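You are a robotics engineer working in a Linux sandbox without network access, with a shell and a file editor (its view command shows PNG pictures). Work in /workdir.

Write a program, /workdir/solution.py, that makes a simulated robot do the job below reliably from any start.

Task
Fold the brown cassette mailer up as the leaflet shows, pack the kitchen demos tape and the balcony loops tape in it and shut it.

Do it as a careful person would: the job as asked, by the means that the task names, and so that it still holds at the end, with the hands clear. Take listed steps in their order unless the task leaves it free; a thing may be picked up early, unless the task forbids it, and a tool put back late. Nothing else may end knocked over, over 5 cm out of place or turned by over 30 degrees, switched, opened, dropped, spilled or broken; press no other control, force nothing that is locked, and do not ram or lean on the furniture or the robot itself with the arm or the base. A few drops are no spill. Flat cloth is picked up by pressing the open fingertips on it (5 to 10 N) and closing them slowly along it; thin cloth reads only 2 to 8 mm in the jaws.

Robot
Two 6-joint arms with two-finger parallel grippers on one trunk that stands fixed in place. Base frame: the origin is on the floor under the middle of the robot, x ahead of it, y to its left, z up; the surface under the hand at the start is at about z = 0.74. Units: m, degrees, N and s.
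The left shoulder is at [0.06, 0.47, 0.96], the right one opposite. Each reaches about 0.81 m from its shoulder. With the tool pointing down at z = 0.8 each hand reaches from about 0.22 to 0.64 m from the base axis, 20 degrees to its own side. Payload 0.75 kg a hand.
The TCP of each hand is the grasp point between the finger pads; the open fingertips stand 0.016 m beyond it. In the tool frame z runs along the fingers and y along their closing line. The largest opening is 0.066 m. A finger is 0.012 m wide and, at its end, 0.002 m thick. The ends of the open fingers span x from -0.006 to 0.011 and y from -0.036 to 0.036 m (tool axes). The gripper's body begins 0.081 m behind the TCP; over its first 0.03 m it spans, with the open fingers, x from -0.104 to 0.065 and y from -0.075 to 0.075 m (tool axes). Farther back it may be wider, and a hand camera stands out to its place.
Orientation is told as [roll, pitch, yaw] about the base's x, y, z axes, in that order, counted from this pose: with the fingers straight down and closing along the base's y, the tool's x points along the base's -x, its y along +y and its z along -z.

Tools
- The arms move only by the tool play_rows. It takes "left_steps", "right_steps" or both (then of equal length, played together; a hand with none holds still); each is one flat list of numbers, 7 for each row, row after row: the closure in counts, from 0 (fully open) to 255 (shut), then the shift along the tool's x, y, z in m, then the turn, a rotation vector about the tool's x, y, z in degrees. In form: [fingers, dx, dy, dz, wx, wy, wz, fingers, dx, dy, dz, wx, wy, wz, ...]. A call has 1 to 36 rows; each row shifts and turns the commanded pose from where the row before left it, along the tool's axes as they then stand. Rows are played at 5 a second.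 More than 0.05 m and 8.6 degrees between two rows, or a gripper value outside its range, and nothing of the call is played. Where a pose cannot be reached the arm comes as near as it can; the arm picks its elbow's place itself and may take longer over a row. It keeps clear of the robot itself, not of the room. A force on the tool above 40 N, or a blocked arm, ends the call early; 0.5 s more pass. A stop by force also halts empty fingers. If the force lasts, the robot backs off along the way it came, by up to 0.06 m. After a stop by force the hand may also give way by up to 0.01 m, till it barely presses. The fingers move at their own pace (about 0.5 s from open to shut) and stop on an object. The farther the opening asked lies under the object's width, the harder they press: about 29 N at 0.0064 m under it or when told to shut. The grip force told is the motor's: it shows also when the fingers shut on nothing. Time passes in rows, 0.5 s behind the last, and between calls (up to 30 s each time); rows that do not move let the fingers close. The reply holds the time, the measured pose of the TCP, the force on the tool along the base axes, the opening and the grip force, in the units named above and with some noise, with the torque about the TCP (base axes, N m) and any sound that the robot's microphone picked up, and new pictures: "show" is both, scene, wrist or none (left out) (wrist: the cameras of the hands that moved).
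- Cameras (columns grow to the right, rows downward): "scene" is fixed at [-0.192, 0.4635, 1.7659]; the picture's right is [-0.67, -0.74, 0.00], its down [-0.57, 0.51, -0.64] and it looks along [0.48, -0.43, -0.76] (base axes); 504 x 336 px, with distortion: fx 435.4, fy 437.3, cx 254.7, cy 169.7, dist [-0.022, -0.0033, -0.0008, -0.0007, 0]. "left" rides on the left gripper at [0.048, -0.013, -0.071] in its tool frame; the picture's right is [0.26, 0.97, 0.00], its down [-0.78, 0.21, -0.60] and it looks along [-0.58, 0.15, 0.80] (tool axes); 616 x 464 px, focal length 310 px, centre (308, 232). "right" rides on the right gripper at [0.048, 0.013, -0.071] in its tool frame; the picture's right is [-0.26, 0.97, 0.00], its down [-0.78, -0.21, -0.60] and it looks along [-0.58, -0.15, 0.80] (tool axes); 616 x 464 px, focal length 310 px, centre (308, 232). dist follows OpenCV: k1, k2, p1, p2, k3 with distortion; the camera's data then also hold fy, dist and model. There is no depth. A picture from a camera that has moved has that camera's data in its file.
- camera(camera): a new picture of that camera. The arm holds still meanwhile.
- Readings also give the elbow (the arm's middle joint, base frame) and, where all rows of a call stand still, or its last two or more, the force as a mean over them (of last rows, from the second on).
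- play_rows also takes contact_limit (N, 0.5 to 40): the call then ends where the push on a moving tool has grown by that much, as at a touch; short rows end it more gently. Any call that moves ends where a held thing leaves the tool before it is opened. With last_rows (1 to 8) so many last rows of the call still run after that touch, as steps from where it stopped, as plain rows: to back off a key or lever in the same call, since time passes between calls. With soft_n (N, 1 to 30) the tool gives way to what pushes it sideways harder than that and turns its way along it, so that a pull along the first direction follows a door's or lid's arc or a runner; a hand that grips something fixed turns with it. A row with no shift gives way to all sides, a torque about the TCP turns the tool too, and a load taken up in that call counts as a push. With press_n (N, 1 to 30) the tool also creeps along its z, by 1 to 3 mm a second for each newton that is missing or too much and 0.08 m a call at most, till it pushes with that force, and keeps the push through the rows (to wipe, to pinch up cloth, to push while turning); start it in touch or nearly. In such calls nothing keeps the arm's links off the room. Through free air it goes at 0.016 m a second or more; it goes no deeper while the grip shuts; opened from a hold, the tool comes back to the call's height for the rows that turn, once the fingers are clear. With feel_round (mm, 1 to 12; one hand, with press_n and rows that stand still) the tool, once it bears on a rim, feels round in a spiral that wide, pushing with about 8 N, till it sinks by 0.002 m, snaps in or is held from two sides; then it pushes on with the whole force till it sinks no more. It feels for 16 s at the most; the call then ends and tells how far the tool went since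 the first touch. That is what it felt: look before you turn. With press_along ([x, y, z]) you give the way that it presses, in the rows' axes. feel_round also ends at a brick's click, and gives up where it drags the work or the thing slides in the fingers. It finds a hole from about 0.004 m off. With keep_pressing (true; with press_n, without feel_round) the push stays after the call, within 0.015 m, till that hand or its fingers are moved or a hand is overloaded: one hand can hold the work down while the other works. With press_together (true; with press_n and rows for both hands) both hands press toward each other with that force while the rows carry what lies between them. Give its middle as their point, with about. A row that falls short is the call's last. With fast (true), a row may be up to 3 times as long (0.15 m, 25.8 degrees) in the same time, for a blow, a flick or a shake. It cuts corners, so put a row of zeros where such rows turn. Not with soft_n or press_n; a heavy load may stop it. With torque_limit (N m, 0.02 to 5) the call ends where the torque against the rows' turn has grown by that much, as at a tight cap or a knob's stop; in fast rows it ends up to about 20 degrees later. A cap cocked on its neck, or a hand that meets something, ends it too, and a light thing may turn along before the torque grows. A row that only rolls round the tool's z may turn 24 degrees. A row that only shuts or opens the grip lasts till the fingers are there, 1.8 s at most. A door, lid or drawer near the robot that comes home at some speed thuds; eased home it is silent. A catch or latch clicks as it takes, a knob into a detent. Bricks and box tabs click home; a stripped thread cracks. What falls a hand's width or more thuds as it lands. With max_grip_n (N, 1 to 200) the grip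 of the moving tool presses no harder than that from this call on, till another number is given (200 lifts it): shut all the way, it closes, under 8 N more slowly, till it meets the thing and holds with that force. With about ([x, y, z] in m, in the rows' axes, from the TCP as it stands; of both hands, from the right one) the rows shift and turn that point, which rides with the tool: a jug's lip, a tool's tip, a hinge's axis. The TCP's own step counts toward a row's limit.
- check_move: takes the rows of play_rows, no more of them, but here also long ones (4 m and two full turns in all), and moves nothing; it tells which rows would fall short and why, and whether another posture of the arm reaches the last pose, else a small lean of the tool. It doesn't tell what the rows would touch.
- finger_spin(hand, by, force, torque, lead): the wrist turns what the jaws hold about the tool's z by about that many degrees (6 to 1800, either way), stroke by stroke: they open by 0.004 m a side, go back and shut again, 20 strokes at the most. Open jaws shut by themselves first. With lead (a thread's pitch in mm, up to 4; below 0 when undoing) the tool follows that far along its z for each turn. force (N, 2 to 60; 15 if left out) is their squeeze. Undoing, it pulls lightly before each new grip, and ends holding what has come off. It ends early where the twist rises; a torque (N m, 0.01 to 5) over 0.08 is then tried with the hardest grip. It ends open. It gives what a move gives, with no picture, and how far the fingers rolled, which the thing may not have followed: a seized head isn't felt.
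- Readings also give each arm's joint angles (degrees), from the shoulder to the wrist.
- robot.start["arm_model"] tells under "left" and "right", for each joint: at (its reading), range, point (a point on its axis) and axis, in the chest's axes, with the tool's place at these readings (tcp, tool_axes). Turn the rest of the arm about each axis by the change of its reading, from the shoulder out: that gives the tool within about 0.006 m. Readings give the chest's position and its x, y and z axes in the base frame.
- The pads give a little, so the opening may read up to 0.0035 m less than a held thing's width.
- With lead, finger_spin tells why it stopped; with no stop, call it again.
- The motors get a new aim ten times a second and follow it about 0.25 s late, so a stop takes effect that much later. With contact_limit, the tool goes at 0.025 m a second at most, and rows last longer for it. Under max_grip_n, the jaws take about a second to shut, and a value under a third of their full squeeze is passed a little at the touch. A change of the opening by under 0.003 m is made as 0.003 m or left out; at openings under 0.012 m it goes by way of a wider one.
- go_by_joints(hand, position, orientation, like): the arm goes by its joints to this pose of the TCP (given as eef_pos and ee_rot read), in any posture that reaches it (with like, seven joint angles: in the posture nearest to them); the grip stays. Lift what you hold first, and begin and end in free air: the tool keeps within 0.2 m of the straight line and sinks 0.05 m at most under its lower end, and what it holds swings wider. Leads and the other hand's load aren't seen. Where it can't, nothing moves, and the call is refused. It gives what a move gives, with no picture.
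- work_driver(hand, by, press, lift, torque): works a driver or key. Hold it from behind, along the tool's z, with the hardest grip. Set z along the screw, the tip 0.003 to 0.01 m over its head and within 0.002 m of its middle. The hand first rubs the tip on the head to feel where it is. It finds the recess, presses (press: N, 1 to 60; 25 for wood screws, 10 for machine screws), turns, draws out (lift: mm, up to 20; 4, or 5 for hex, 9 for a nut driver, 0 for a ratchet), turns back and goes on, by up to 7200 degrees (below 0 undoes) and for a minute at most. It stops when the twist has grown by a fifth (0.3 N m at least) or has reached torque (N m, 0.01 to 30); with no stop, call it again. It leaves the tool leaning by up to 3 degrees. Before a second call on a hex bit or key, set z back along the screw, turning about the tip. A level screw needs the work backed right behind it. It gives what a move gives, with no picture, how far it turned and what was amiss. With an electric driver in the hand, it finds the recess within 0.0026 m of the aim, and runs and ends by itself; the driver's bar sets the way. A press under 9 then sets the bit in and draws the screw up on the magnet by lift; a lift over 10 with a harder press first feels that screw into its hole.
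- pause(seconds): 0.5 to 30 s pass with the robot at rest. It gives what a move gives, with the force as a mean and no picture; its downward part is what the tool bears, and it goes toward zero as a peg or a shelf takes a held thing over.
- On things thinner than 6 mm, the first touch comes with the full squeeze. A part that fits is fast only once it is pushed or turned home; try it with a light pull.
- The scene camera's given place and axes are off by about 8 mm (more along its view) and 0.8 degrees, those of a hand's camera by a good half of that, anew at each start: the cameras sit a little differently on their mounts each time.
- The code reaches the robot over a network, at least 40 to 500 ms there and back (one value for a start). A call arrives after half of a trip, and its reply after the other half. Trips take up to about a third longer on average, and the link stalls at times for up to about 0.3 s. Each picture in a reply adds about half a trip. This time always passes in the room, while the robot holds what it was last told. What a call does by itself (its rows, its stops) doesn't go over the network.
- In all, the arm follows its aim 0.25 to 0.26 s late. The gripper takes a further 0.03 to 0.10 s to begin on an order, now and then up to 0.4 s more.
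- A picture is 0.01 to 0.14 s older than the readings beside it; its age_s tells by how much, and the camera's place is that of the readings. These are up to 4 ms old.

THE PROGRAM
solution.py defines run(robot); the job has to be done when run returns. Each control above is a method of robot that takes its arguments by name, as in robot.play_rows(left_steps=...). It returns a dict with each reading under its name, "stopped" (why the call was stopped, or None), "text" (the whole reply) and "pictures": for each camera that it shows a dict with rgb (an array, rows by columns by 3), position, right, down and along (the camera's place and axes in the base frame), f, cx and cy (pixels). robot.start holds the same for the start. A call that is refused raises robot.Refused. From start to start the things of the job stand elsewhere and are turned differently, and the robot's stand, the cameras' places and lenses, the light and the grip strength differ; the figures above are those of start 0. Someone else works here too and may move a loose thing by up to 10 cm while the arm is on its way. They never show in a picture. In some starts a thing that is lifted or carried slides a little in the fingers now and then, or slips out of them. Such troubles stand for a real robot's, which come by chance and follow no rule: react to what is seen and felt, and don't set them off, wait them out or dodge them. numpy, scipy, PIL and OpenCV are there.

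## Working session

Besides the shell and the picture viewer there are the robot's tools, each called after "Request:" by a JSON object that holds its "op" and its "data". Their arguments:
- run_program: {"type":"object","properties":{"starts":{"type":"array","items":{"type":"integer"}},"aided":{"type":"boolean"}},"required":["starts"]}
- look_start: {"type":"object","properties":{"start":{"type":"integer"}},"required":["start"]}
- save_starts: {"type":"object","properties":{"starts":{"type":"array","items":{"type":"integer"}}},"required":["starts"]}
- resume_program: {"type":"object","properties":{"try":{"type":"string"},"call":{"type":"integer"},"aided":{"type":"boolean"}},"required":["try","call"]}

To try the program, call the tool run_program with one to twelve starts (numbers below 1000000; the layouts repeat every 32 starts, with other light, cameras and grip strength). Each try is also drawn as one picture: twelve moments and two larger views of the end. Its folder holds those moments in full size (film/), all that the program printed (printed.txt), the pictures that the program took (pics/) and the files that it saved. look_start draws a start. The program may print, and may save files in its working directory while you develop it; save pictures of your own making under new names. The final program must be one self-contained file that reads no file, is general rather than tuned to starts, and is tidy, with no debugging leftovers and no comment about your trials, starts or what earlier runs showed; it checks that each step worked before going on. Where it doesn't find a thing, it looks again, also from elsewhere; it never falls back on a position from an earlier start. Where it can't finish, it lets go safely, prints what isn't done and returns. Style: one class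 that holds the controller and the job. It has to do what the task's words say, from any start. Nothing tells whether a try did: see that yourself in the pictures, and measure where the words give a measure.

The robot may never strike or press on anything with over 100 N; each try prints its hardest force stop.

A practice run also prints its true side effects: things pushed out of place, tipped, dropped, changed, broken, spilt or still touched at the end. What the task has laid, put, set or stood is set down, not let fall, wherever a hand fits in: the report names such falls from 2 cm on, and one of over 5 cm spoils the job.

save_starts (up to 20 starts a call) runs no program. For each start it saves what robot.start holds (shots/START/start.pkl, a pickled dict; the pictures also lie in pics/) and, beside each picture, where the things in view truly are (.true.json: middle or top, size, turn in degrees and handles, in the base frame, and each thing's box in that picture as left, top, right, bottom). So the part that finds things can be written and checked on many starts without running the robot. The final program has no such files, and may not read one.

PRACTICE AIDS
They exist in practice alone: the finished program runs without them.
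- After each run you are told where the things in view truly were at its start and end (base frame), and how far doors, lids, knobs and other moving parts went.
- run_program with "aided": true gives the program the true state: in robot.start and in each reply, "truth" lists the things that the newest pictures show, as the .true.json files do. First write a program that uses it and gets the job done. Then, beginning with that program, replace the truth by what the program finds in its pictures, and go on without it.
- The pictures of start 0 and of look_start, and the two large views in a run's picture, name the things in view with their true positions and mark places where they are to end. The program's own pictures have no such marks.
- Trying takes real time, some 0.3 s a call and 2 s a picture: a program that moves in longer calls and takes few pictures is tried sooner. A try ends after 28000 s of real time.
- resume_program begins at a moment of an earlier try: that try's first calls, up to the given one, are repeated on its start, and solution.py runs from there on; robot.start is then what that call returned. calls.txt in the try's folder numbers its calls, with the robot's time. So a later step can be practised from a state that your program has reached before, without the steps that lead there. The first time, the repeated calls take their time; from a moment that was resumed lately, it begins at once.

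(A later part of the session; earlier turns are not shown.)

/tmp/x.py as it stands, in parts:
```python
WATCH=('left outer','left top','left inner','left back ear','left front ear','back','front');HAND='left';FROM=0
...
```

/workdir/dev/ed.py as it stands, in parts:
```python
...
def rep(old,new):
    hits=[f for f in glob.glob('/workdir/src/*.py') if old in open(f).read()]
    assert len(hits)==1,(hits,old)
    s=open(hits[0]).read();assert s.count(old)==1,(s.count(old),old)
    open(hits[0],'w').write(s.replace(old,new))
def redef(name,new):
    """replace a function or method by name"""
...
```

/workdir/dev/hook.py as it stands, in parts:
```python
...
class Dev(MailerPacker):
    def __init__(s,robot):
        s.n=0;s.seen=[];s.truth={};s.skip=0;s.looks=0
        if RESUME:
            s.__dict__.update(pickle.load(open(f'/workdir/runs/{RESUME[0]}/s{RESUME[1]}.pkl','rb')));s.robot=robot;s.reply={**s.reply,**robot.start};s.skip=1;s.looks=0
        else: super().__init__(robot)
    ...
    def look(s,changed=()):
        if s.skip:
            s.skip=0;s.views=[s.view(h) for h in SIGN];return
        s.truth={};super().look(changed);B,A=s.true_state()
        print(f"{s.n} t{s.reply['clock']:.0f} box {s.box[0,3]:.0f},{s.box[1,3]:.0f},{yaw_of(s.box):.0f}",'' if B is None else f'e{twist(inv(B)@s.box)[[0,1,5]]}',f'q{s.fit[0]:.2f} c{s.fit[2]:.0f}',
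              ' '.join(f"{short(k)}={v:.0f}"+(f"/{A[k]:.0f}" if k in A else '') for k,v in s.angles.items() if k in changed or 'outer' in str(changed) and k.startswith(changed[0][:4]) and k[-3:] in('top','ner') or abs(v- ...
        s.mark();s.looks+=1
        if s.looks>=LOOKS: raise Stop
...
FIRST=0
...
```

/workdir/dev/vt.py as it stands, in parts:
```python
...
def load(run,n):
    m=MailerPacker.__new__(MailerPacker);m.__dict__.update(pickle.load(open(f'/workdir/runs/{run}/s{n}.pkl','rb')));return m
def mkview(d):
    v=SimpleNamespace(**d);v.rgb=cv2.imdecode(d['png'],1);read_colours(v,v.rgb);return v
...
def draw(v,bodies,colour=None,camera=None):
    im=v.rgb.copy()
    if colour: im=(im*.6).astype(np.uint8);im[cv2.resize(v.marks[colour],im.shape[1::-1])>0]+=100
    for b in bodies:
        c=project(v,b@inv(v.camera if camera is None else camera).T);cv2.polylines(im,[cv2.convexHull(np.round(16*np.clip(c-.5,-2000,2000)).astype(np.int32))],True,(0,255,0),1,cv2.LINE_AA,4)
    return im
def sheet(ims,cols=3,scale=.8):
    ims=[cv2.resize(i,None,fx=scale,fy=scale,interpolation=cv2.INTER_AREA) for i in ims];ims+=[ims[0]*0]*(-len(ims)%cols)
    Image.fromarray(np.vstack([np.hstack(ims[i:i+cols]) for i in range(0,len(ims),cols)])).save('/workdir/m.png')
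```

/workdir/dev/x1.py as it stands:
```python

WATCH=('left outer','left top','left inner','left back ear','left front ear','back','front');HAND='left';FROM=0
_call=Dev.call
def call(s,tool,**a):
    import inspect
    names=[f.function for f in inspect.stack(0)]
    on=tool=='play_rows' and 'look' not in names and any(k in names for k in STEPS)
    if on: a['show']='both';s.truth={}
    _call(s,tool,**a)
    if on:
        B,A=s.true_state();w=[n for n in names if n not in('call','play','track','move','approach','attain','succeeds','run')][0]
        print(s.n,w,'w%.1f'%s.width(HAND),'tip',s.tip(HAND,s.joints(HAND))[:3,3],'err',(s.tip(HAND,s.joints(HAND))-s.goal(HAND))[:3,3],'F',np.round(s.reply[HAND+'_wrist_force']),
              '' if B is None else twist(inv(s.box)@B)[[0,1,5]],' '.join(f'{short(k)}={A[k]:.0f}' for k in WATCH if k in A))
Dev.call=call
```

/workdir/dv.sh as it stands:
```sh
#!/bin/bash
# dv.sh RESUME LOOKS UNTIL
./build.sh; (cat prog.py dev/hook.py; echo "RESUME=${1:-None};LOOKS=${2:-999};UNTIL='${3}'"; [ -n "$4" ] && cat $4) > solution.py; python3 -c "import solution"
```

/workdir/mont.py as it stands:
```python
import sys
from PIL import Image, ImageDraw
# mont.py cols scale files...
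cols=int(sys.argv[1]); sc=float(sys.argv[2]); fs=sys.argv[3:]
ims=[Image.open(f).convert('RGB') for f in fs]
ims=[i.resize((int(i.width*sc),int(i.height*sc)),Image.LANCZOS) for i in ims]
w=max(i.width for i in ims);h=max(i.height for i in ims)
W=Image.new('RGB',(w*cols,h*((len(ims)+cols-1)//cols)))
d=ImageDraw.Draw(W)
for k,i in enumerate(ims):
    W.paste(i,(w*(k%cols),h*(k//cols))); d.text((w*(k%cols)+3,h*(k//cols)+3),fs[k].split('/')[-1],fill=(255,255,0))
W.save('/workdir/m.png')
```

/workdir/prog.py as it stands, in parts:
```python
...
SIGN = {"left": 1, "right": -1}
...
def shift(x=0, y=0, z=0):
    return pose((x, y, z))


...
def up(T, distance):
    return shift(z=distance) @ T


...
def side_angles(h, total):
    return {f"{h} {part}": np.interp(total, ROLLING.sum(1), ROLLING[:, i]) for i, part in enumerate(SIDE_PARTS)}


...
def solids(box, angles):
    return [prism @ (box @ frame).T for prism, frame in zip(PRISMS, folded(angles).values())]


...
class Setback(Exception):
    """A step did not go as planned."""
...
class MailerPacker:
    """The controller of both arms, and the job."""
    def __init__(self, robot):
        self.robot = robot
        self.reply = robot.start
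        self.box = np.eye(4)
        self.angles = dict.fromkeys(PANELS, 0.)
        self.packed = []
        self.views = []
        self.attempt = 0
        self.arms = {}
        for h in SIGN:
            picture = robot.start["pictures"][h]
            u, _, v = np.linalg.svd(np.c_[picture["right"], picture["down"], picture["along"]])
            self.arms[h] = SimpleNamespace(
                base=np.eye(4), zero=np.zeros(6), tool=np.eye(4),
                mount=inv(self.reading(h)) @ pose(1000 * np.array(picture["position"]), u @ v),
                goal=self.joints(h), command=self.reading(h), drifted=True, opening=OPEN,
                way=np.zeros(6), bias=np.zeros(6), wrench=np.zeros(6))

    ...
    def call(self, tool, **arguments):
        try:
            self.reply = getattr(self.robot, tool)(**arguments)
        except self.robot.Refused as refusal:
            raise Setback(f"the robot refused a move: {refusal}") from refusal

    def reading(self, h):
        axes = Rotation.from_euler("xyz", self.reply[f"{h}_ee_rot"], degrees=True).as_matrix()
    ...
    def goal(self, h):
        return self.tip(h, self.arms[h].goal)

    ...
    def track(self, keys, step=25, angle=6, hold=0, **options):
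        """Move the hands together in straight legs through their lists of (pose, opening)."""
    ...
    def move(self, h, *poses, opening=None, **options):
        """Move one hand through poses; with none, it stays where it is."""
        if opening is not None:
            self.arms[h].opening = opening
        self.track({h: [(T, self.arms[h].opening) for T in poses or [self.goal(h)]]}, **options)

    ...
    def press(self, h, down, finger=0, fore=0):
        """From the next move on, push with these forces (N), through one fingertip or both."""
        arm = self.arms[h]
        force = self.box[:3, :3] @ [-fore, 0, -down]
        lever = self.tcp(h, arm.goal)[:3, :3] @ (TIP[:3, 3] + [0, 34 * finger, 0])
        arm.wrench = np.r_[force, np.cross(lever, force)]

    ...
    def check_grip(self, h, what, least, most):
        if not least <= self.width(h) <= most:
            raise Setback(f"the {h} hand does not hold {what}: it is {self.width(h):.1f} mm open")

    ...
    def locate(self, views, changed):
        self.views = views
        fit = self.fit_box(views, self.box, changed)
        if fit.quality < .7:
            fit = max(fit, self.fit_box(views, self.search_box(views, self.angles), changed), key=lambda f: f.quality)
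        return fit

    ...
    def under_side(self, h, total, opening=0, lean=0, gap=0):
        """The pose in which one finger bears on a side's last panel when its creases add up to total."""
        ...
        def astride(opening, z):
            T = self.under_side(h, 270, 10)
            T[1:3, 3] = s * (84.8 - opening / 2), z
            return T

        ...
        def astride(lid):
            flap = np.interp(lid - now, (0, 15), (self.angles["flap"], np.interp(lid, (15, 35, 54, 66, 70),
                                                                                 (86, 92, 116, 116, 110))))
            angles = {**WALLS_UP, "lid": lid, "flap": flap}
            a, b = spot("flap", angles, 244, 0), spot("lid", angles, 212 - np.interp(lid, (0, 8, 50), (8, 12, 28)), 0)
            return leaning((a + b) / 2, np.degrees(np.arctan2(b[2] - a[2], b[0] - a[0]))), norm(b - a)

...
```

```bash
cd /workdir && cat > dev/lk.py <<'EOF'
import sys;sys.path.insert(0,'/workdir/dev')
from vt import *
def getlook(run,n):
    box,angles,changed,seen,(B,A),packed=pickle.load(open(f'/workdir/runs/{run}/look{n}.pkl','rb'))
    m=MailerPacker.__new__(MailerPacker);m.box=box;m.angles=angles;m.packed=packed
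    return m,[mkview(d) for d in seen],changed,B,A
if __name__=='__main__':
    m,views,changed,B,A=getlook(sys.argv[1],int(sys.argv[2]))
    print(changed,{k:round(v) for k,v in m.angles.items() if v})
    fit=m.locate(views,changed);print(fit.quality,{k:round(v) for k,v in fit.angles.items() if v}, A)
    sheet([draw(v,solids(fit.box,fit.angles),camera=c) for v,c in zip(views,fit.cameras)]+[draw(v,solids(m.box,m.angles),'card') for v in views],2,.9)
EOF
python3 dev/lk.py 058_start53 306
```

```text
('right outer',) {'front': 90, 'back': 90, 'left front ear': 87, 'left back ear': 84, 'right front ear': 90, 'right back ear': 90, 'right outer': 90, 'right top': 90, 'right inner': 90}
0.6897196261682244 {'front': 89, 'back': 89, 'left front ear': 87, 'left back ear': 84, 'right front ear': 90, 'right back ear': 90, 'right outer': 45, 'right top': 30, 'right inner': 2} {'left wing': 0.4, 'left back ear': 73.4, 'left front ear': 87.3, 'left top': 0.7, 'left inner': 0.2, 'left outer': 8.9, 'lid': -0.3, 'flap': -0.0, 'right wing': 0.3, 'back': 88.8, 'front': 88.7, 'right top': 91.3, 'right outer': 89.5, 'right inner': 88.0, 'right back ear': 89.4, 'right front ear': 89.4}
```

View /workdir/m.png

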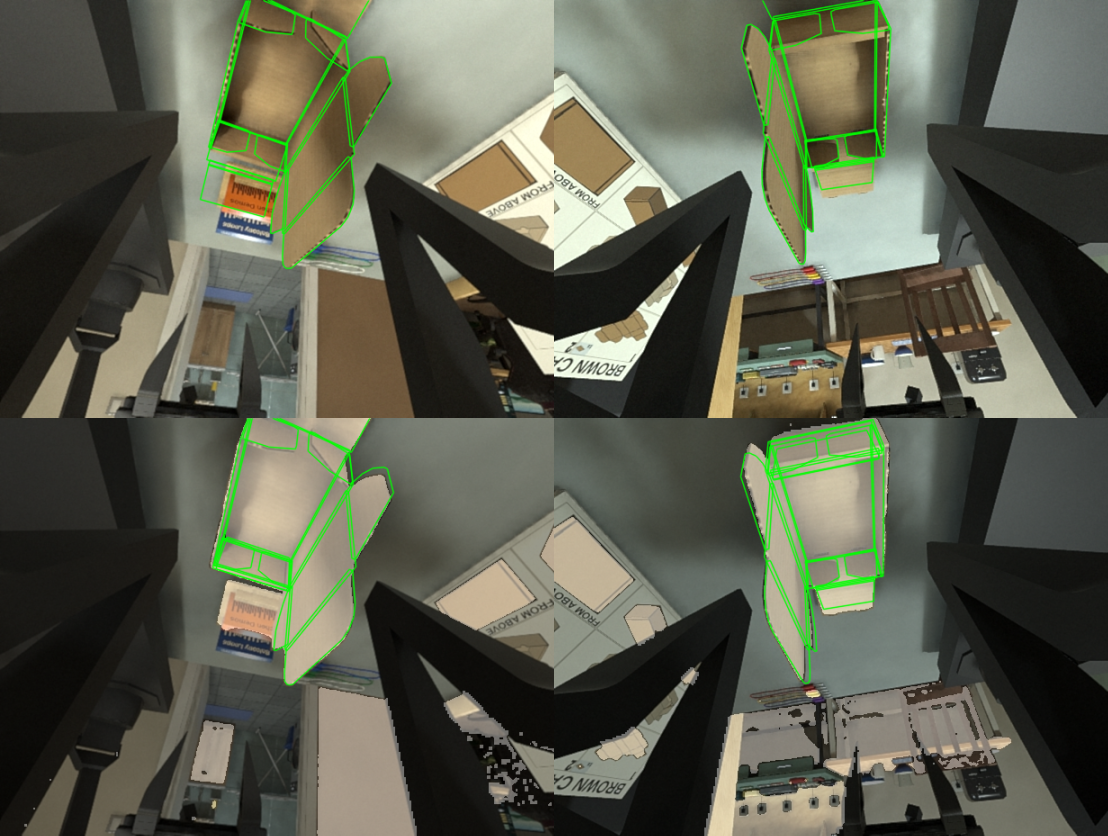

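```bash
cd /workdir && cat > /tmp/t.py <<'EOF'
import sys;sys.path.insert(0,'/workdir/dev')
from lk import *
ims=[]
for run,n in (('058_start53',306),('056_start53',263),('056_start42',None),('055_start16',None)):
    if n is None: n=sorted(int(f.split('look')[1][:-4]) for f in glob.glob(f'runs/{run}/look*.pkl'))[-9]
    m,views,changed,B,A=getlook(run,n)
    for v in views:
        im=v.rgb.copy()//2;up_=lambda a:cv2.resize(a,im.shape[1::-1])>0
        im[up_(v.marks['card'])]+=np.uint8([0,100,0]);im[up_(v.marks['orange'])]+=np.uint8([120,0,120]);ims+=[v.rgb,im]
sheet(ims,4,.62)
EOF
python3 /tmp/t.py
```

```text
(no output)
```

View /workdir/m.png

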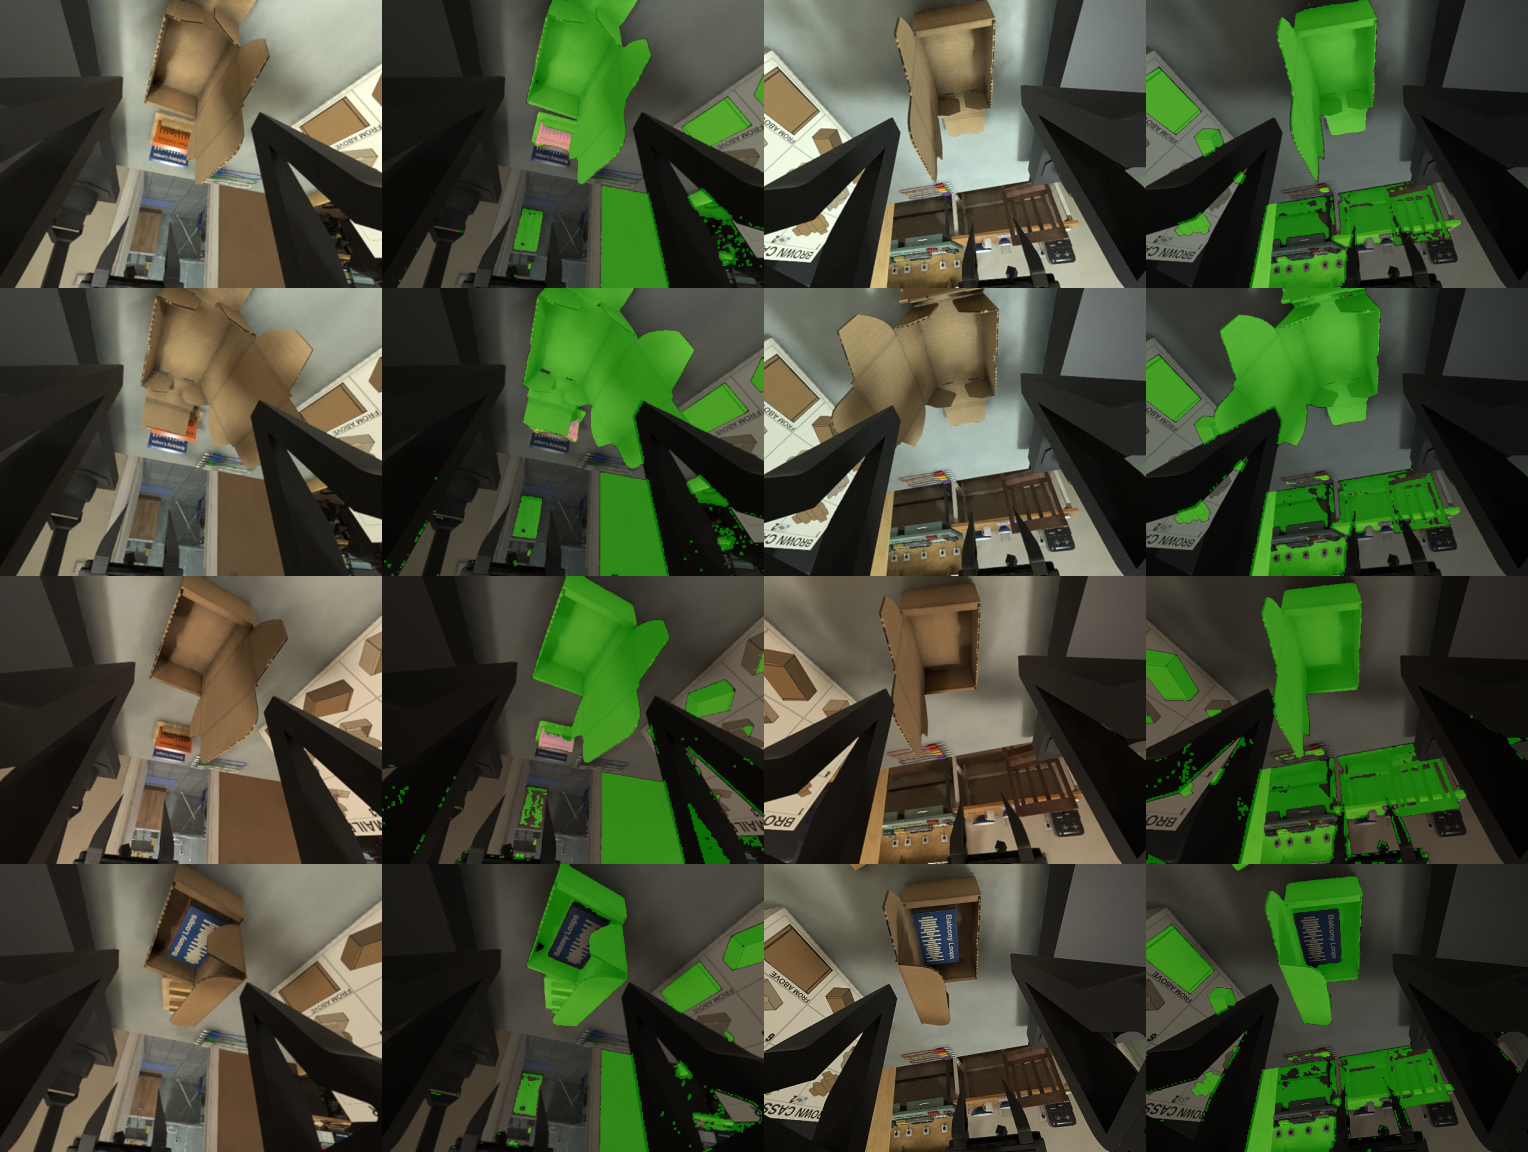

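```bash
cd /workdir && cat dev/ed.py && cat > dev/x3.py <<'EOF'

def roll_over(s,h,*t):
    if t[0]==165: raise Stop
    MailerPacker.roll_over(s,h,*t)
Dev.roll_over=roll_over
DY=0
def close_side(s,h):
    s.box=s.box@shift(y=DY);MailerPacker.close_side(s,h);raise Stop
Dev.close_side=close_side
EOF
cat > dev/tr.sh <<'EOF'
#!/bin/bash
# tr.sh RUN CALL HAND FIRST extra
cd /workdir;(cat dev/x1.py dev/x3.py; echo "STEPS=('close_side',);HAND='$3';FIRST=$4;WATCH=('$3 outer','$3 top','$3 inner');$5") > /tmp/x.py; ./dv.sh "('$1',$2)" 1 "" /tmp/x.py
EOF
chmod +x dev/tr.sh; dev/tr.sh 056_start53 263 right 4 "DY=3"
```

```text
import sys,glob
def rep(old,new):
    hits=[f for f in glob.glob('/workdir/src/*.py') if old in open(f).read()]
    assert len(hits)==1,(hits,old)
    s=open(hits[0]).read();assert s.count(old)==1,(s.count(old),old)
    open(hits[0],'w').write(s.replace(old,new))
def redef(name,new):
    """replace a function or method by name"""
    import re
    for f in glob.glob('/workdir/src/*.py'):
        s=open(f).read();m=re.search(r'^( *)def %s\(.*?(?=\n+(?:\1(?:def |# ---)|[^ \n])|\n*\Z)'%name,s,re.S|re.M)
        if m:
            open(f,'w').write(s[:m.start()]+new.strip('\n')+s[m.end():]);return
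    raise KeyError(name)
```

Request:
{"op": "resume_program", "data": {"try": "056_start53", "call": 263, "aided": true}}

```text
start 53: the program ran to its end; ended at 840 s after 22 calls; force stops 0; side effects: tape mailer left front ear is still touched; tape mailer left back ear is still touched; picture: runs/059_start53/film.png
truly, at the start (base frame, m): brown cassette mailer middle [0.314, 0.203, 0.741], turned -70.0 degrees; kitchen demos tape middle [0.35, -0.066, 0.784], turned -93.0 degrees; brown cassette mailer inside top [0.318, 0.204, 0.743], turned -70.0 degrees; balcony loops tape middle [0.345, -0.146, 0.784], turned -93.0 degrees; brown cassette mailer left back ear middle [0.354, 0.327, 0.741], turned to 0.0 degrees (shut 90.0, open 0.0); brown cassette mailer left outer wall middle [0.276, 0.309, 0.741], turned to -0.0 degrees (shut 90.0, open 0.0); brown cassette mailer left wall top middle [0.265, 0.339, 0.741], turned to 0.0 degrees (shut 90.0, open 0.0); brown cassette mailer back wall middle [0.391, 0.231, 0.741], turned to -0.0 degrees (shut 90.0, open 0.0); brown cassette mailer left inner wall middle [0.254, 0.369, 0.741], turned to 0.0 degrees (shut 90.0, open 0.0); brown cassette mailer left lid wing middle [0.435, 0.345, 0.741], turned to 0.0 degrees (shut 90.0, open 0.0); tape stand middle [0.347, -0.106, 0.753], turned -93.0 degrees; brown cassette mailer left front ear middle [0.204, 0.273, 0.741], turned to -0.0 degrees (shut 90.0, open 0.0); brown cassette mailer lid middle [0.466, 0.258, 0.741], turned to -0.0 degrees (shut 90.0, open 0.0); brown cassette mailer front wall middle [0.238, 0.175, 0.741], turned to 0.0 degrees (shut 90.0, open 0.0); brown cassette mailer right inner wall middle [0.374, 0.037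, 0.741], turned to 0.0 degrees (shut 90.0, open 0.0); brown cassette mailer right wall top middle [0.363, 0.067, 0.741], turned to 0.0 degrees (shut 90.0, open 0.0)
truly, at the end (base frame, m): brown cassette mailer middle [0.331, 0.13, 0.741], turned -95.0 degrees; kitchen demos tape middle [0.35, -0.066, 0.784], turned -93.0 degrees; brown cassette mailer inside top [0.335, 0.13, 0.743], turned -95.0 degrees; balcony loops tape middle [0.345, -0.146, 0.784], turned -93.0 degrees; brown cassette mailer left back ear middle [0.37, 0.212, 0.77], turned to 77.4 degrees (shut 90.0, open 0.0); brown cassette mailer left front ear middle [0.309, 0.212, 0.77], turned to 90.4 degrees (shut 90.0, open 0.0); brown cassette mailer right wall top middle [0.324, 0.05, 0.8], turned to 83.7 degrees (shut 90.0, open 0.0); brown cassette mailer left outer wall middle [0.341, 0.242, 0.746], turned to 9.5 degrees (shut 90.0, open 0.0); brown cassette mailer right lid wing middle [0.378, 0.032, 0.851], turned to 0.3 degrees (shut 90.0, open 0.0); brown cassette mailer left wall top middle [0.344, 0.274, 0.752], turned to 0.8 degrees (shut 90.0, open 0.0); brown cassette mailer left lid wing middle [0.395, 0.218, 0.851], turned to 0.4 degrees (shut 90.0, open 0.0); brown cassette mailer right inner wall middle [0.325, 0.054, 0.772], turned to 96.1 degrees (shut 90.0, open 0.0); brown cassette mailer right outer wall middle [0.324, 0.047, 0.771], turned to 89.6 degrees (shut 90.0, open 0.0); brown cassette mailer left inner wall middle [0.347, 0.305, 0.758], turned to 0.3 degrees (shut 90.0, open 0.0); brown cassette mailer back wall middle [0.384, 0.125, 0.771], turned to 88.6 degrees (shut 90.0, open 0.0); brown cassette mailer front wall middle [0.279, 0.135, 0.77], turned to 88.8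 degrees (shut 90.0, open 0.0)
truly, parts that move: brown cassette mailer left back ear turns from 90 (shut) to 0 (open) degrees: 0 at the start, 0 to 80 on the way, 77.4 at the end; brown cassette mailer left outer wall turns from 90 (shut) to 0 (open) degrees: -0 at the start, -0 to 10.1 on the way, 9.5 at the end; brown cassette mailer left wall top turns from 90 (shut) to 0 (open) degrees: 0 at the start, 0 to 1.1 on the way, 0.8 at the end; brown cassette mailer back wall turns from 90 (shut) to 0 (open) degrees: -0 at the start, -0 to 88.6 on the way, 88.6 at the end; brown cassette mailer left inner wall turns from 90 (shut) to 0 (open) degrees: 0 at the start, 0 to 0.3 on the way, 0.3 at the end; brown cassette mailer left lid wing turns from 90 (shut) to 0 (open) degrees: 0 at the start, 0 to 0.4 on the way, 0.4 at the end; brown cassette mailer left front ear turns from 90 (shut) to 0 (open) degrees: -0 at the start, -0 to 92.1 on the way, 90.4 at the end; brown cassette mailer lid turns from 90 (shut) to 0 (open) degrees: -0 at the start, -0.6 to -0 on the way, -0.5 at the end
0 setbacks; stopped by hook
```

```bash
cd /workdir && cat runs/059*/log.txt | cut -c1-200
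```

```text
  276 STOP stopped in row 12 (right hand): the held thing left the tool; the commanded pose
276 roll_over w33.5 tip [ -4.2 -69.2  31.7] err [1.7 1.3 7.6] F [2. 4. 3.] [-4.1  0.1 -0.9] ro=90 rt=99 ri=38
277 roll_over w33.9 tip [ -4.6 -68.8  33. ] err [1.4 1.7 8.9] F [-4. -8.  2.] [-5.   0.  -0.9] ro=90 rt=99 ri=37
278 close_side w33.5 tip [ -7.7 -69.4   3. ] err [-1.7 -2.1 -0.5] F [-3. -8.  3.] [-5.   0.  -0.9] ro=90 rt=99 ri=56
279 close_side w8.6 tip [ -7.  -80.    7.1] err [-1.   1.8  3.1] F [-5. -9. -1.] [-5.1  1.   0.1] ro=90 rt=71 ri=109
280 close_side w16.8 tip [ -5.1 -76.6  11.3] err [0.9 3.2 7.3] F [ -5. -11.   1.] [-5.1  1.   0.1] ro=90 rt=70 ri=109
281 close_side w16.4 tip [ -5.1 -78.5  23.2] err [0.9 1.3 5.2] F [ 0. -0. -3.] [-5.1  1.   0.1] ro=90 rt=70 ri=109
282 close_side w9.0 tip [ -4.4 -78.3  25.6] err [1.6 1.5 7.6] F [4. 9. 0.] [-5.2  2.   0.1] ro=90 rt=72 ri=108
  283 heard click, click
283 close_side w8.6 tip [ -6.2 -81.4   2.7] err [-0.2 -1.6 -1.3] F [-0. -0. 16.] [-6.  -0.1  0.1] ro=90 rt=84 ri=97
284 close_side w21.8 tip [ -4.4 -78.6   6.3] err [1.6 1.2 2.3] F [-4. -8.  0.] [-5.2  2.   0.1] ro=90 rt=84 ri=96
285 close_side w21.8 tip [ -5.  -81.2  92. ] err [ 1.  -1.4  2. ] F [-1. -0. -4.] [-6.2  1.9  0.1] ro=90 rt=84 ri=96
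stopped by hook
```

```bash
cd /workdir && sed -i "s/on=tool=='play_rows' and 'look' not in names/on=s.n>=FROM-1 and tool=='play_rows' and 'look' not in names/" dev/x1.py && sed -i "s/s.skip=0;s.views=\[s.view(h) for h in SIGN\];return/s.skip=0;s.views=[s.view(h) for h in SIGN if FIRST in(6,7,0)];return/" dev/hook.py && dev/tr.sh 056_start53 263 right 4 "FROM=277"; python3 mont.py 4 .7 runs/056_start53/film/* 2>/dev/null; ls runs/056_start53/film runs/056_start53/pics | tail -30
```

```text
160_right.json
160_right.png
177_left.json
177_left.png
178_right.json
178_right.png
193_left.json
193_left.png
194_right.json
194_right.png
215_left.json
215_left.png
216_right.json
216_right.png
248_left.json
248_left.png
249_right.json
249_right.png
280_left.json
280_left.png
281_right.json
281_right.png
308_left.json
308_left.png
309_right.json
309_right.png
346_left.json
346_left.png
347_right.json
347_right.png
```

Request:
{"op": "resume_program", "data": {"try": "056_start53", "call": 263, "aided": true}}

```text
start 53: the program ran to its end; ended at 838 s after 21 calls; force stops 0; side effects: tape mailer left front ear is still touched; tape mailer left back ear is still touched; picture: runs/060_start53/film.png
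truly, at the start (base frame, m): brown cassette mailer middle [0.314, 0.203, 0.741], turned -70.0 degrees; kitchen demos tape middle [0.35, -0.066, 0.784], turned -93.0 degrees; brown cassette mailer inside top [0.318, 0.204, 0.743], turned -70.0 degrees; balcony loops tape middle [0.345, -0.146, 0.784], turned -93.0 degrees; brown cassette mailer left back ear middle [0.354, 0.327, 0.741], turned to 0.0 degrees (shut 90.0, open 0.0); brown cassette mailer left outer wall middle [0.276, 0.309, 0.741], turned to -0.0 degrees (shut 90.0, open 0.0); brown cassette mailer left wall top middle [0.265, 0.339, 0.741], turned to 0.0 degrees (shut 90.0, open 0.0); brown cassette mailer back wall middle [0.391, 0.231, 0.741], turned to -0.0 degrees (shut 90.0, open 0.0); brown cassette mailer left inner wall middle [0.254, 0.369, 0.741], turned to 0.0 degrees (shut 90.0, open 0.0); brown cassette mailer left lid wing middle [0.435, 0.345, 0.741], turned to 0.0 degrees (shut 90.0, open 0.0); tape stand middle [0.347, -0.106, 0.753], turned -93.0 degrees; brown cassette mailer left front ear middle [0.204, 0.273, 0.741], turned to -0.0 degrees (shut 90.0, open 0.0); brown cassette mailer lid middle [0.466, 0.258, 0.741], turned to -0.0 degrees (shut 90.0, open 0.0); brown cassette mailer front wall middle [0.238, 0.175, 0.741], turned to 0.0 degrees (shut 90.0, open 0.0); brown cassette mailer right inner wall middle [0.374, 0.037, 0.741], turned to 0.0 degrees (shut 90.0, open 0.0); brown cassette mailer right wall top middle [0.363, 0.067, 0.741], turned to 0.0 degrees (shut 90.0, open 0.0)
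truly, at the end (base frame, m): brown cassette mailer middle [0.331, 0.127, 0.741], turned -95.0 degrees; kitchen demos tape middle [0.35, -0.066, 0.784], turned -93.0 degrees; brown cassette mailer inside top [0.335, 0.126, 0.743], turned -95.0 degrees; balcony loops tape middle [0.345, -0.146, 0.784], turned -93.0 degrees; brown cassette mailer left back ear middle [0.37, 0.21, 0.771], turned to 75.1 degrees (shut 90.0, open 0.0); brown cassette mailer left front ear middle [0.308, 0.208, 0.769], turned to 90.4 degrees (shut 90.0, open 0.0); brown cassette mailer right wall top middle [0.324, 0.047, 0.801], turned to 73.4 degrees (shut 90.0, open 0.0); brown cassette mailer left outer wall middle [0.34, 0.238, 0.747], turned to 9.9 degrees (shut 90.0, open 0.0); brown cassette mailer left wall top middle [0.342, 0.27, 0.752], turned to 1.0 degrees (shut 90.0, open 0.0); brown cassette mailer right inner wall middle [0.324, 0.05, 0.773], turned to 105.6 degrees (shut 90.0, open 0.0); brown cassette mailer right outer wall middle [0.324, 0.043, 0.771], turned to 89.8 degrees (shut 90.0, open 0.0); brown cassette mailer right front ear middle [0.295, 0.049, 0.769], turned to 89.5 degrees (shut 90.0, open 0.0); brown cassette mailer right lid wing middle [0.384, 0.029, 0.85], turned to 0.3 degrees (shut 90.0, open 0.0); brown cassette mailer left lid wing middle [0.4, 0.214, 0.85], turned to 0.4 degrees (shut 90.0, open 0.0); brown cassette mailer right back ear middle [0.356, 0.044, 0.771], turned to 89.5 degrees (shut 90.0, open 0.0); brown cassette mailer left inner wall middle [0.345, 0.301, 0.758], turned to 0.3 degrees (shut 90.0, open 0.0)
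truly, parts that move: brown cassette mailer left back ear turns from 90 (shut) to 0 (open) degrees: 0 at the start, 0 to 78.8 on the way, 75.1 at the end; brown cassette mailer left outer wall turns from 90 (shut) to 0 (open) degrees: -0 at the start, -0 to 10.1 on the way, 9.9 at the end; brown cassette mailer left wall top turns from 90 (shut) to 0 (open) degrees: 0 at the start, 0 to 1.1 on the way, 1 at the end; brown cassette mailer back wall turns from 90 (shut) to 0 (open) degrees: -0 at the start, -0 to 84.1 on the way, 84.1 at the end; brown cassette mailer left inner wall turns from 90 (shut) to 0 (open) degrees: 0 at the start, 0 to 0.3 on the way, 0.3 at the end; brown cassette mailer left lid wing turns from 90 (shut) to 0 (open) degrees: 0 at the start, 0 to 0.4 on the way, 0.4 at the end; brown cassette mailer left front ear turns from 90 (shut) to 0 (open) degrees: -0 at the start, -0 to 91.7 on the way, 90.4 at the end; brown cassette mailer lid turns from 90 (shut) to 0 (open) degrees: -0 at the start, -0.5 to -0 on the way, -0.5 at the end
0 setbacks; stopped by hook
```

```bash
cd /workdir && cat runs/060*/log.txt | cut -c1-200; sed -n 262,290p runs/060*/calls.txt | tr '\n' ' '
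```

```text
277 close_side w35.5 tip [ -8.8 -68.8   2.5] err [-2.8 -1.5 -1. ] F [-3. -4. 10.] [-5.   2.   0.1] ro=89 rt=94 ri=62
278 close_side w8.2 tip [ -9.4 -79.7   4. ] err [-3.4  2.1 -0. ] F [-2. -1.  0.] [-6.   1.9  0.1] ro=90 rt=70 ri=111
279 close_side w16.4 tip [ -7.2 -78.4   6.6] err [-1.2  1.4  2.6] F [-4. -9.  1.] [-5.9  0.9  0.1] ro=90 rt=70 ri=106
280 close_side w16.4 tip [ -7.3 -79.5  12.3] err [-1.3  0.3 -5.7] F [-0.  1. -3.] [-5.9  0.9  0.1] ro=90 rt=70 ri=106
281 close_side w8.6 tip [ -7.1 -79.3  16.6] err [-1.1  0.5 -1.4] F [ 2.  3. -3.] [-6.   1.9  0.1] ro=90 rt=69 ri=111
282 close_side w8.6 tip [ -7.  -79.7  12.8] err [-1.   0.1  8.8] F [-2. -3. 26.] [-5.9  0.9  0.1] ro=90 rt=71 ri=109
283 close_side w21.1 tip [ -8.5 -81.9   2.3] err [-2.5 -2.1 -1.7] F [-1. -0. 10.] [-6.   1.9  0.1] ro=90 rt=73 ri=106
284 close_side w22.2 tip [ -7.7 -81.8  85. ] err [-1.7 -2.  -5. ] F [ 0. -1. -2.] [-6.   1.9  0.1] ro=90 rt=73 ri=106
stopped by hook
262 781.9 s play_rows 263 783.2 s play_rows 264 786.9 s play_rows 265 793.1 s play_rows 266 794.7 s play_rows 267 795.8 s play_rows 268 796.9 s play_rows 269 798.0 s play_rows 270 799.4 s play_rows 271 800.5 s play_rows 272 803.0 s play_rows 273 808.4 s play_rows 274 810.4 s play_rows 275 816.3 s play_rows 276 819.4 s play_rows 277 822.7 s play_rows 278 826.0 s play_rows 279 827.6 s play_rows 280 828.7 s play_rows 281 831.5 s play_rows 282 834.2 s play_rows 283 835.9 s play_rows 284 837.7 s play_rows 
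```

```bash
cd /workdir && for r in runs/05[3-6]_*; do echo -n "$r: "; grep -E "heard|ro=|lo=|STOP" $r/log.txt | sed -E 's/ t[0-9]+ box.*q[0-9.]+ c[0-9]+//; s/[a-z]+e=[0-9/-]+ ?//g; s/stopped in row//; s/the commanded.*//' | cut -c1-60| tr '\n' '|' | tr -s ' '; echo; done | cut -c1-520
```

```text
runs/053_start11: 
runs/053_start16: 
runs/053_start23: 264 lo=0/10 ro=52/51 rt=24/28 ri=5/2| 281 heard click, click|297 lo=0/9 ro=91/90 rt=88/91 ri=88/88| 328 heard click, click|342 lo=91/90 lt=89/88 li=88/92|
runs/053_start29: 255 lo=0/11 ro=51/51 rt=29/29 ri=2/2| 273 heard click, click|291 lo=0/10 ro=91/90 rt=88/88 ri=88/91| 320 heard click, click|334 lo=91/90 lt=90/88 li=88/91|
runs/053_start5: 274 lo=0/10 ro=51/51 rt=29/29 ri=0/1| 291 heard click, click|309 lo=0/9 ro=91/90 rt=88/91 ri=88/89| 337 heard click, click|351 lo=90/90 lt=93/90 li=88/89|
runs/053_start7: 264 lo=0/10 ro=50/51 rt=27/28 ri=2/2| 281 heard click, click|298 lo=0/9 ro=91/90 rt=89/91 ri=88/88|341 lo=105/51 lt=4/47 li=9/71|379 lo=95/51 lt=11/47 li=16/70|417 lo=91/51 lt=14/47 li=20/70|454 lo=88/51 lt=17/48 li=22/69|489 lo=85/51 lt=20/48 li=25/69|527 lo=83/51 lt=19/48 li=29/69 ri=88/94|564 lo=76/51 lt=25/48 li=33/69 rt=89/82 ri=88/97|602 lo=67/51 lt=32/48 li=40/69 rt=89/80 ri=88/99|640 lo=51/51 lt=84/48 li=31/69 rt=89/75 ri=88/104|674 lo=51/51 lt=85/49 li=29/68 rt=89/73 ri=88/106|
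runs/054_start7: 317 scoop_side w0.0 tip [ 11.1 159.2 127.9] err [ 0.6 0.6 -|318 swing w0.0 tip [-11.4 233.3 116.4] err [ 1.4 0.5 -0.1] |319 scoop_side w0.0 tip [-12.3 193.8 39. ] err [0.5 1.1 0.5|320 scoop_side w0.0 tip [-10.6 144.9 80.9] err [1.9 2.1 0. |321 roll_over w63.3 tip [-13.5 68.7 60.9] err [2. 1.8 1.8|322 release_side w63.3 tip [-14.4 67.9 60.4] err [1.1 1.1 |323 release_side w63.3 tip [-14.9 67.9 59.9] err [0.6 1. |324 roll_over w44.0 tip [-10. 64.4 26.1] err [ 2.1 -1. |325 close_side w40.0 tip [-13.5 
runs/055_start11: 275 lo=0/10 ro=50/51 rt=29/27 ri=1/1| 295 heard click, click|310 lo=0/9 ro=91/90 rt=90/90 ri=90/90| 337 heard click, click|354 lo=90/90 lt=90/88 li=90/92|
runs/055_start14: 271 lo=0/10 ro=51/51 rt=30/30 ri=2/2| 287 heard click, click|306 lo=0/8 ro=91/90 rt=90/90 ri=90/89| 333 heard click, click|347 lo=91/90 lt=90/90 li=90/90| 501 STOP 32 (left hand): the held thing left the tool; |
runs/055_start16: 267 lo=0/11 ro=51/51 rt=29/26 ri=1/2| 285 heard click, click|303 lo=0/9 ro=91/90 rt=90/91 ri=90/89| 331 heard click, click|347 lo=90/90 lt=90/89 li=90/90|
runs/055_start20: 259 lo=0/9 ro=51/51 rt=28/27 ri=1/1| 276 heard click, click|294 lo=0/9 ro=91/90 rt=90/89 ri=90/90| 322 heard click, click|336 lo=91/90 lt=90/88 li=90/91|
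runs/055_start7: 253 lo=0/10 ro=51/51 rt=28/28 ri=1/2| 268 heard click, click|287 lo=0/9 ro=91/90 rt=90/91 ri=90/89| 318 heard click, click|334 lo=91/90 lt=90/90 li=90/89|
runs/056_start32: 250 lo=0/10 ro=51/51 rt=28/27 ri=1/2| 266 heard click, click|285 lo=0/9 ro=91/90 rt=90/90 ri=90/89| 313 heard click, click|326 lo=90/90 lt=90/86 li=90/94|
runs/056_start35: 267 lo=0/10 ro=51/51 rt=29/28 ri=1/1| 285 heard click, click|300 lo=0/9 ro=91/90 rt=90/92 ri=90/87| 328 heard click, click|341 lo=90/90 lt=90/89 li=90/90|
runs/056_start42: 258 lo=0/11 ro=52/51 rt=29/30 ri=2/2| 275 heard click, click| 276 STOP 2 (right hand): the force on the tool passed its|288 lo=0/10 ro=91/90 rt=90/81 ri=90/98| 319 heard click, click|334 lo=90/90 lt=90/90 li=90/90 rt=90/81 ri=90/98|
runs/056_start53: 263 lo=0/10 ro=52/51 rt=28/29 ri=1/2| 287 STOP 35 (right hand): the arm was blocked; | 300 STOP 8 (right hand): the force on the tool passed its|
runs/056_start57: 244 lo=0/10 ro=51/51 rt=29/28 ri=1/2| 260 heard click, click|278 lo=0/9 ro=91/90 rt=90/89 ri=90/90| 309 heard click, click|322 lo=91/90 lt=90/91 li=90/88|
runs/056_start58: 251 lo=0/11 ro=51/51 rt=29/29 ri=1/1| 268 heard click, click|286 lo=0/9 ro=91/90 rt=90/90 ri=90/90| 313 heard click, click|329 lo=91/90 lt=90/89 li=90/90|
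```

```bash
cd /workdir && python3 - <<'EOF'
import glob,re
for r in sorted(glob.glob('runs/05[3-6]_*')):
    try: L=open(r+'/log.txt').read();C={int(l.split()[0]):float(l.split()[1]) for l in open(r+'/calls.txt') if l.split()[0].isdigit()}
    except: continue
    out=[]
    for n in map(int,re.findall(r'(\d+) heard click',L)):
        out.append(' '.join(('[%.1f]' if k==n else '%.1f')%(C[k]-C[k-1]) for k in range(n-5,n+3)))
    print(r[5:],' | '.join(out))
EOF
```

```text
053_start11 
053_start16 
053_start23 2.4 3.2 1.3 0.8 2.5 [2.4] 1.5 1.4 | 2.4 3.2 1.3 0.8 2.4 [2.3] 1.4 1.6
053_start29 2.4 3.3 1.2 0.8 2.6 [2.5] 1.4 1.4 | 2.5 3.2 1.2 0.9 2.4 [2.2] 1.5 1.4
053_start5 2.5 3.3 1.2 1.0 2.7 [2.5] 1.5 1.4 | 2.5 3.3 1.2 0.9 2.7 [2.3] 1.4 1.5
053_start7 2.6 3.5 1.4 1.1 2.8 [2.6] 1.7 1.6
054_start7 3.4 3.5 3.9 1.7 1.4 [3.0] 2.8 2.0
055_start11 3.2 3.1 1.2 0.8 2.9 [2.4] 1.4 1.5 | 2.8 3.0 1.3 0.8 2.6 [2.3] 1.4 1.5
055_start14 3.1 2.8 3.2 1.4 0.9 [2.6] 2.6 1.6 | 3.3 3.2 1.3 1.0 2.6 [2.3] 1.6 1.6
055_start16 2.5 3.0 1.1 0.8 2.3 [2.4] 1.4 1.3 | 2.5 3.0 1.1 0.8 2.6 [2.1] 1.4 1.3
055_start20 2.6 3.1 1.2 0.9 2.4 [2.5] 1.4 1.5 | 2.7 3.0 1.8 1.4 2.5 [2.2] 1.5 1.5
055_start7 3.3 3.4 3.2 1.5 1.0 [2.7] 2.6 1.7 | 2.8 3.3 1.5 1.0 2.9 [2.4] 1.7 1.6
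056_start32 3.8 2.8 3.4 1.3 1.1 [2.8] 2.7 1.7 | 2.9 3.2 1.5 1.0 2.9 [2.5] 1.7 1.7
056_start35 2.6 3.0 1.2 0.7 2.6 [2.4] 1.3 1.4 | 2.6 2.9 1.2 0.8 2.3 [2.2] 1.4 1.4
056_start42 2.9 3.3 1.4 0.9 2.7 [3.1] 1.0 1.4 | 2.8 3.2 1.5 1.0 2.6 [2.4] 1.6 1.6
056_start53 
056_start57 3.8 2.8 3.3 1.5 1.0 [2.9] 2.7 1.6 | 2.9 3.2 1.5 1.1 2.4 [2.5] 1.6 1.7
056_start58 2.9 3.2 1.4 1.2 2.7 [2.6] 1.7 1.6 | 2.8 3.2 1.4 1.0 2.6 [2.5] 1.6 1.6
```

```bash
cd /workdir && python3 - <<'EOF'
import sys;sys.path.insert(0,'dev')
from ed import *
rep('''        self.attempt = 0
        self.arms = {}''','''        self.attempt = 0
        self.clicks = 0
        self.arms = {}''')
rep('''            raise Setback(f"the robot refused a move: {refusal}") from refusal
''','''            raise Setback(f"the robot refused a move: {refusal}") from refusal
        self.clicks += str(self.reply.get("heard")).count("click")
''')
redef('close_side','''
    def astride_side(self, h, opening, z):
        """The pose in which the outer finger lies along a side wall, and the other one is in the box."""
        T = self.under_side(h, 270, 10)
        T[1:3, 3] = SIGN[h] * (84.8 - opening / 2), z
        return T, opening

    def close_side(self, h):
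        """Roll the inner wall down, squeeze it to the outer one and wipe it down until its tabs click home."""
        astride, self.clicks = partial(self.astride_side, h), 0
        self.roll_over(h, 195, 207, 218, 228, 238)
        self.press(h, 10, SIGN[h])
        self.track({h: [astride(30, 12), astride(26, 3.5)]}, step=3, angle=4, hold=2)
        self.press(h, 0)
        self.track({h: [astride(w, 4) for w in (24, 20, 16, 12, 8, 4)] + [(astride(6, 4)[0], 0)]}, step=8, hold=3)
        self.check_grip(h, "the side wall", 7, 12)
        low, high = astride(10, 4)[0], astride(10, 22)[0]
        for squeeze in (11, 14, 8, 11, 14, 8):
            self.move(h, low, opening=16, hold=2)
            self.move(h, high)
            self.move(h, opening=0, hold=6, max_grip_n=squeeze)
            if self.clicks < 2:
                self.press(h, 26)
                with suppress(Setback):
                    self.move(h, low, step=3, hold=3)
                self.press(h, 0)
                self.move(h, up(self.goal(h), 4), hold=1)
            if self.clicks >= 2:
                break
        self.angles.update({**side_angles(h, 270), f"{h} front ear": 90, f"{h} back ear": 90})
        self.move(h, opening=22, hold=3, max_grip_n=200)
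        self.move(h, astride(10, 90)[0])
''')
EOF
sed -i "s/s.reply={\*\*s.reply,\*\*robot.start};s.skip=1/s.reply={**s.reply,**robot.start};s.clicks=0;s.skip=1/" dev/hook.py
dev/tr.sh 056_start53 263 right 4 "FROM=277"
```

```text
(no output)
```

Request:
{"op": "resume_program", "data": {"try": "056_start53", "call": 263, "aided": true}}

```text
start 53: the program ran to its end; ended at 869 s after 36 calls; force stops 0; side effects: tape mailer left front ear is still touched; tape mailer left back ear is still touched; picture: runs/061_start53/film.png
truly, at the start (base frame, m): brown cassette mailer middle [0.314, 0.203, 0.741], turned -70.0 degrees; kitchen demos tape middle [0.35, -0.066, 0.784], turned -93.0 degrees; brown cassette mailer inside top [0.318, 0.204, 0.743], turned -70.0 degrees; balcony loops tape middle [0.345, -0.146, 0.784], turned -93.0 degrees; brown cassette mailer left back ear middle [0.354, 0.327, 0.741], turned to 0.0 degrees (shut 90.0, open 0.0); brown cassette mailer left outer wall middle [0.276, 0.309, 0.741], turned to -0.0 degrees (shut 90.0, open 0.0); brown cassette mailer left wall top middle [0.265, 0.339, 0.741], turned to 0.0 degrees (shut 90.0, open 0.0); brown cassette mailer back wall middle [0.391, 0.231, 0.741], turned to -0.0 degrees (shut 90.0, open 0.0); brown cassette mailer left inner wall middle [0.254, 0.369, 0.741], turned to 0.0 degrees (shut 90.0, open 0.0); brown cassette mailer left lid wing middle [0.435, 0.345, 0.741], turned to 0.0 degrees (shut 90.0, open 0.0); tape stand middle [0.347, -0.106, 0.753], turned -93.0 degrees; brown cassette mailer left front ear middle [0.204, 0.273, 0.741], turned to -0.0 degrees (shut 90.0, open 0.0); brown cassette mailer lid middle [0.466, 0.258, 0.741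], turned to -0.0 degrees (shut 90.0, open 0.0); brown cassette mailer front wall middle [0.238, 0.175, 0.741], turned to 0.0 degrees (shut 90.0, open 0.0); brown cassette mailer right inner wall middle [0.374, 0.037, 0.741], turned to 0.0 degrees (shut 90.0, open 0.0); brown cassette mailer right wall top middle [0.363, 0.067, 0.741], turned to 0.0 degrees (shut 90.0, open 0.0)
truly, at the end (base frame, m): brown cassette mailer middle [0.329, 0.123, 0.742], turned -95.0 degrees; kitchen demos tape middle [0.35, -0.066, 0.784], turned -93.0 degrees; brown cassette mailer inside top [0.333, 0.123, 0.744], turned -95.0 degrees; balcony loops tape middle [0.345, -0.146, 0.784], turned -93.0 degrees; brown cassette mailer left back ear middle [0.369, 0.211, 0.77], turned to 63.0 degrees (shut 90.0, open 0.0); brown cassette mailer left front ear middle [0.306, 0.209, 0.769], turned to 81.2 degrees (shut 90.0, open 0.0); brown cassette mailer right wall top middle [0.322, 0.044, 0.801], turned to 79.9 degrees (shut 90.0, open 0.0); brown cassette mailer left outer wall middle [0.338, 0.235, 0.746], turned to 9.1 degrees (shut 90.0, open 0.0); brown cassette mailer left wall top middle [0.34, 0.267, 0.751], turned to 0.9 degrees (shut 90.0, open 0.0); brown cassette mailer right lid wing middle [0.378, 0.027, 0.852], turned to 0.3 degrees (shut 90.0, open 0.0); brown cassette mailer right inner wall middle [0.322, 0.047, 0.773], turned to 100.1 degrees (shut 90.0, open 0.0); brown cassette mailer right outer wall middle [0.322, 0.04, 0.772], turned to 89.7 degrees (shut 90.0, open 0.0); brown cassette mailer right front ear middle [0.293, 0.046, 0.77], turned to 89.5 degrees (shut 90.0, open 0.0); brown cassette mailer left lid wing middle [0.393, 0.212, 0.851], turned to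 0.4 degrees (shut 90.0, open 0.0); brown cassette mailer right back ear middle [0.353, 0.041, 0.771], turned to 89.5 degrees (shut 90.0, open 0.0); brown cassette mailer left inner wall middle [0.343, 0.298, 0.756], turned to 0.3 degrees (shut 90.0, open 0.0)
truly, parts that move: brown cassette mailer left back ear turns from 90 (shut) to 0 (open) degrees: 0 at the start, 0 to 78.2 on the way, 63 at the end; brown cassette mailer left outer wall turns from 90 (shut) to 0 (open) degrees: -0 at the start, -0 to 10.1 on the way, 9.1 at the end; brown cassette mailer left wall top turns from 90 (shut) to 0 (open) degrees: 0 at the start, 0 to 1.1 on the way, 0.9 at the end; brown cassette mailer back wall turns from 90 (shut) to 0 (open) degrees: -0 at the start, -0 to 83.2 on the way, 83.2 at the end; brown cassette mailer left inner wall turns from 90 (shut) to 0 (open) degrees: 0 at the start, 0 to 0.3 on the way, 0.3 at the end; brown cassette mailer left lid wing turns from 90 (shut) to 0 (open) degrees: 0 at the start, 0 to 0.4 on the way, 0.4 at the end; brown cassette mailer left front ear turns from 90 (shut) to 0 (open) degrees: -0 at the start, -0 to 92 on the way, 81.2 at the end; brown cassette mailer lid turns from 90 (shut) to 0 (open) degrees: -0 at the start, -0.6 to -0 on the way, -0.6 at the end
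0 setbacks; stopped by hook
```

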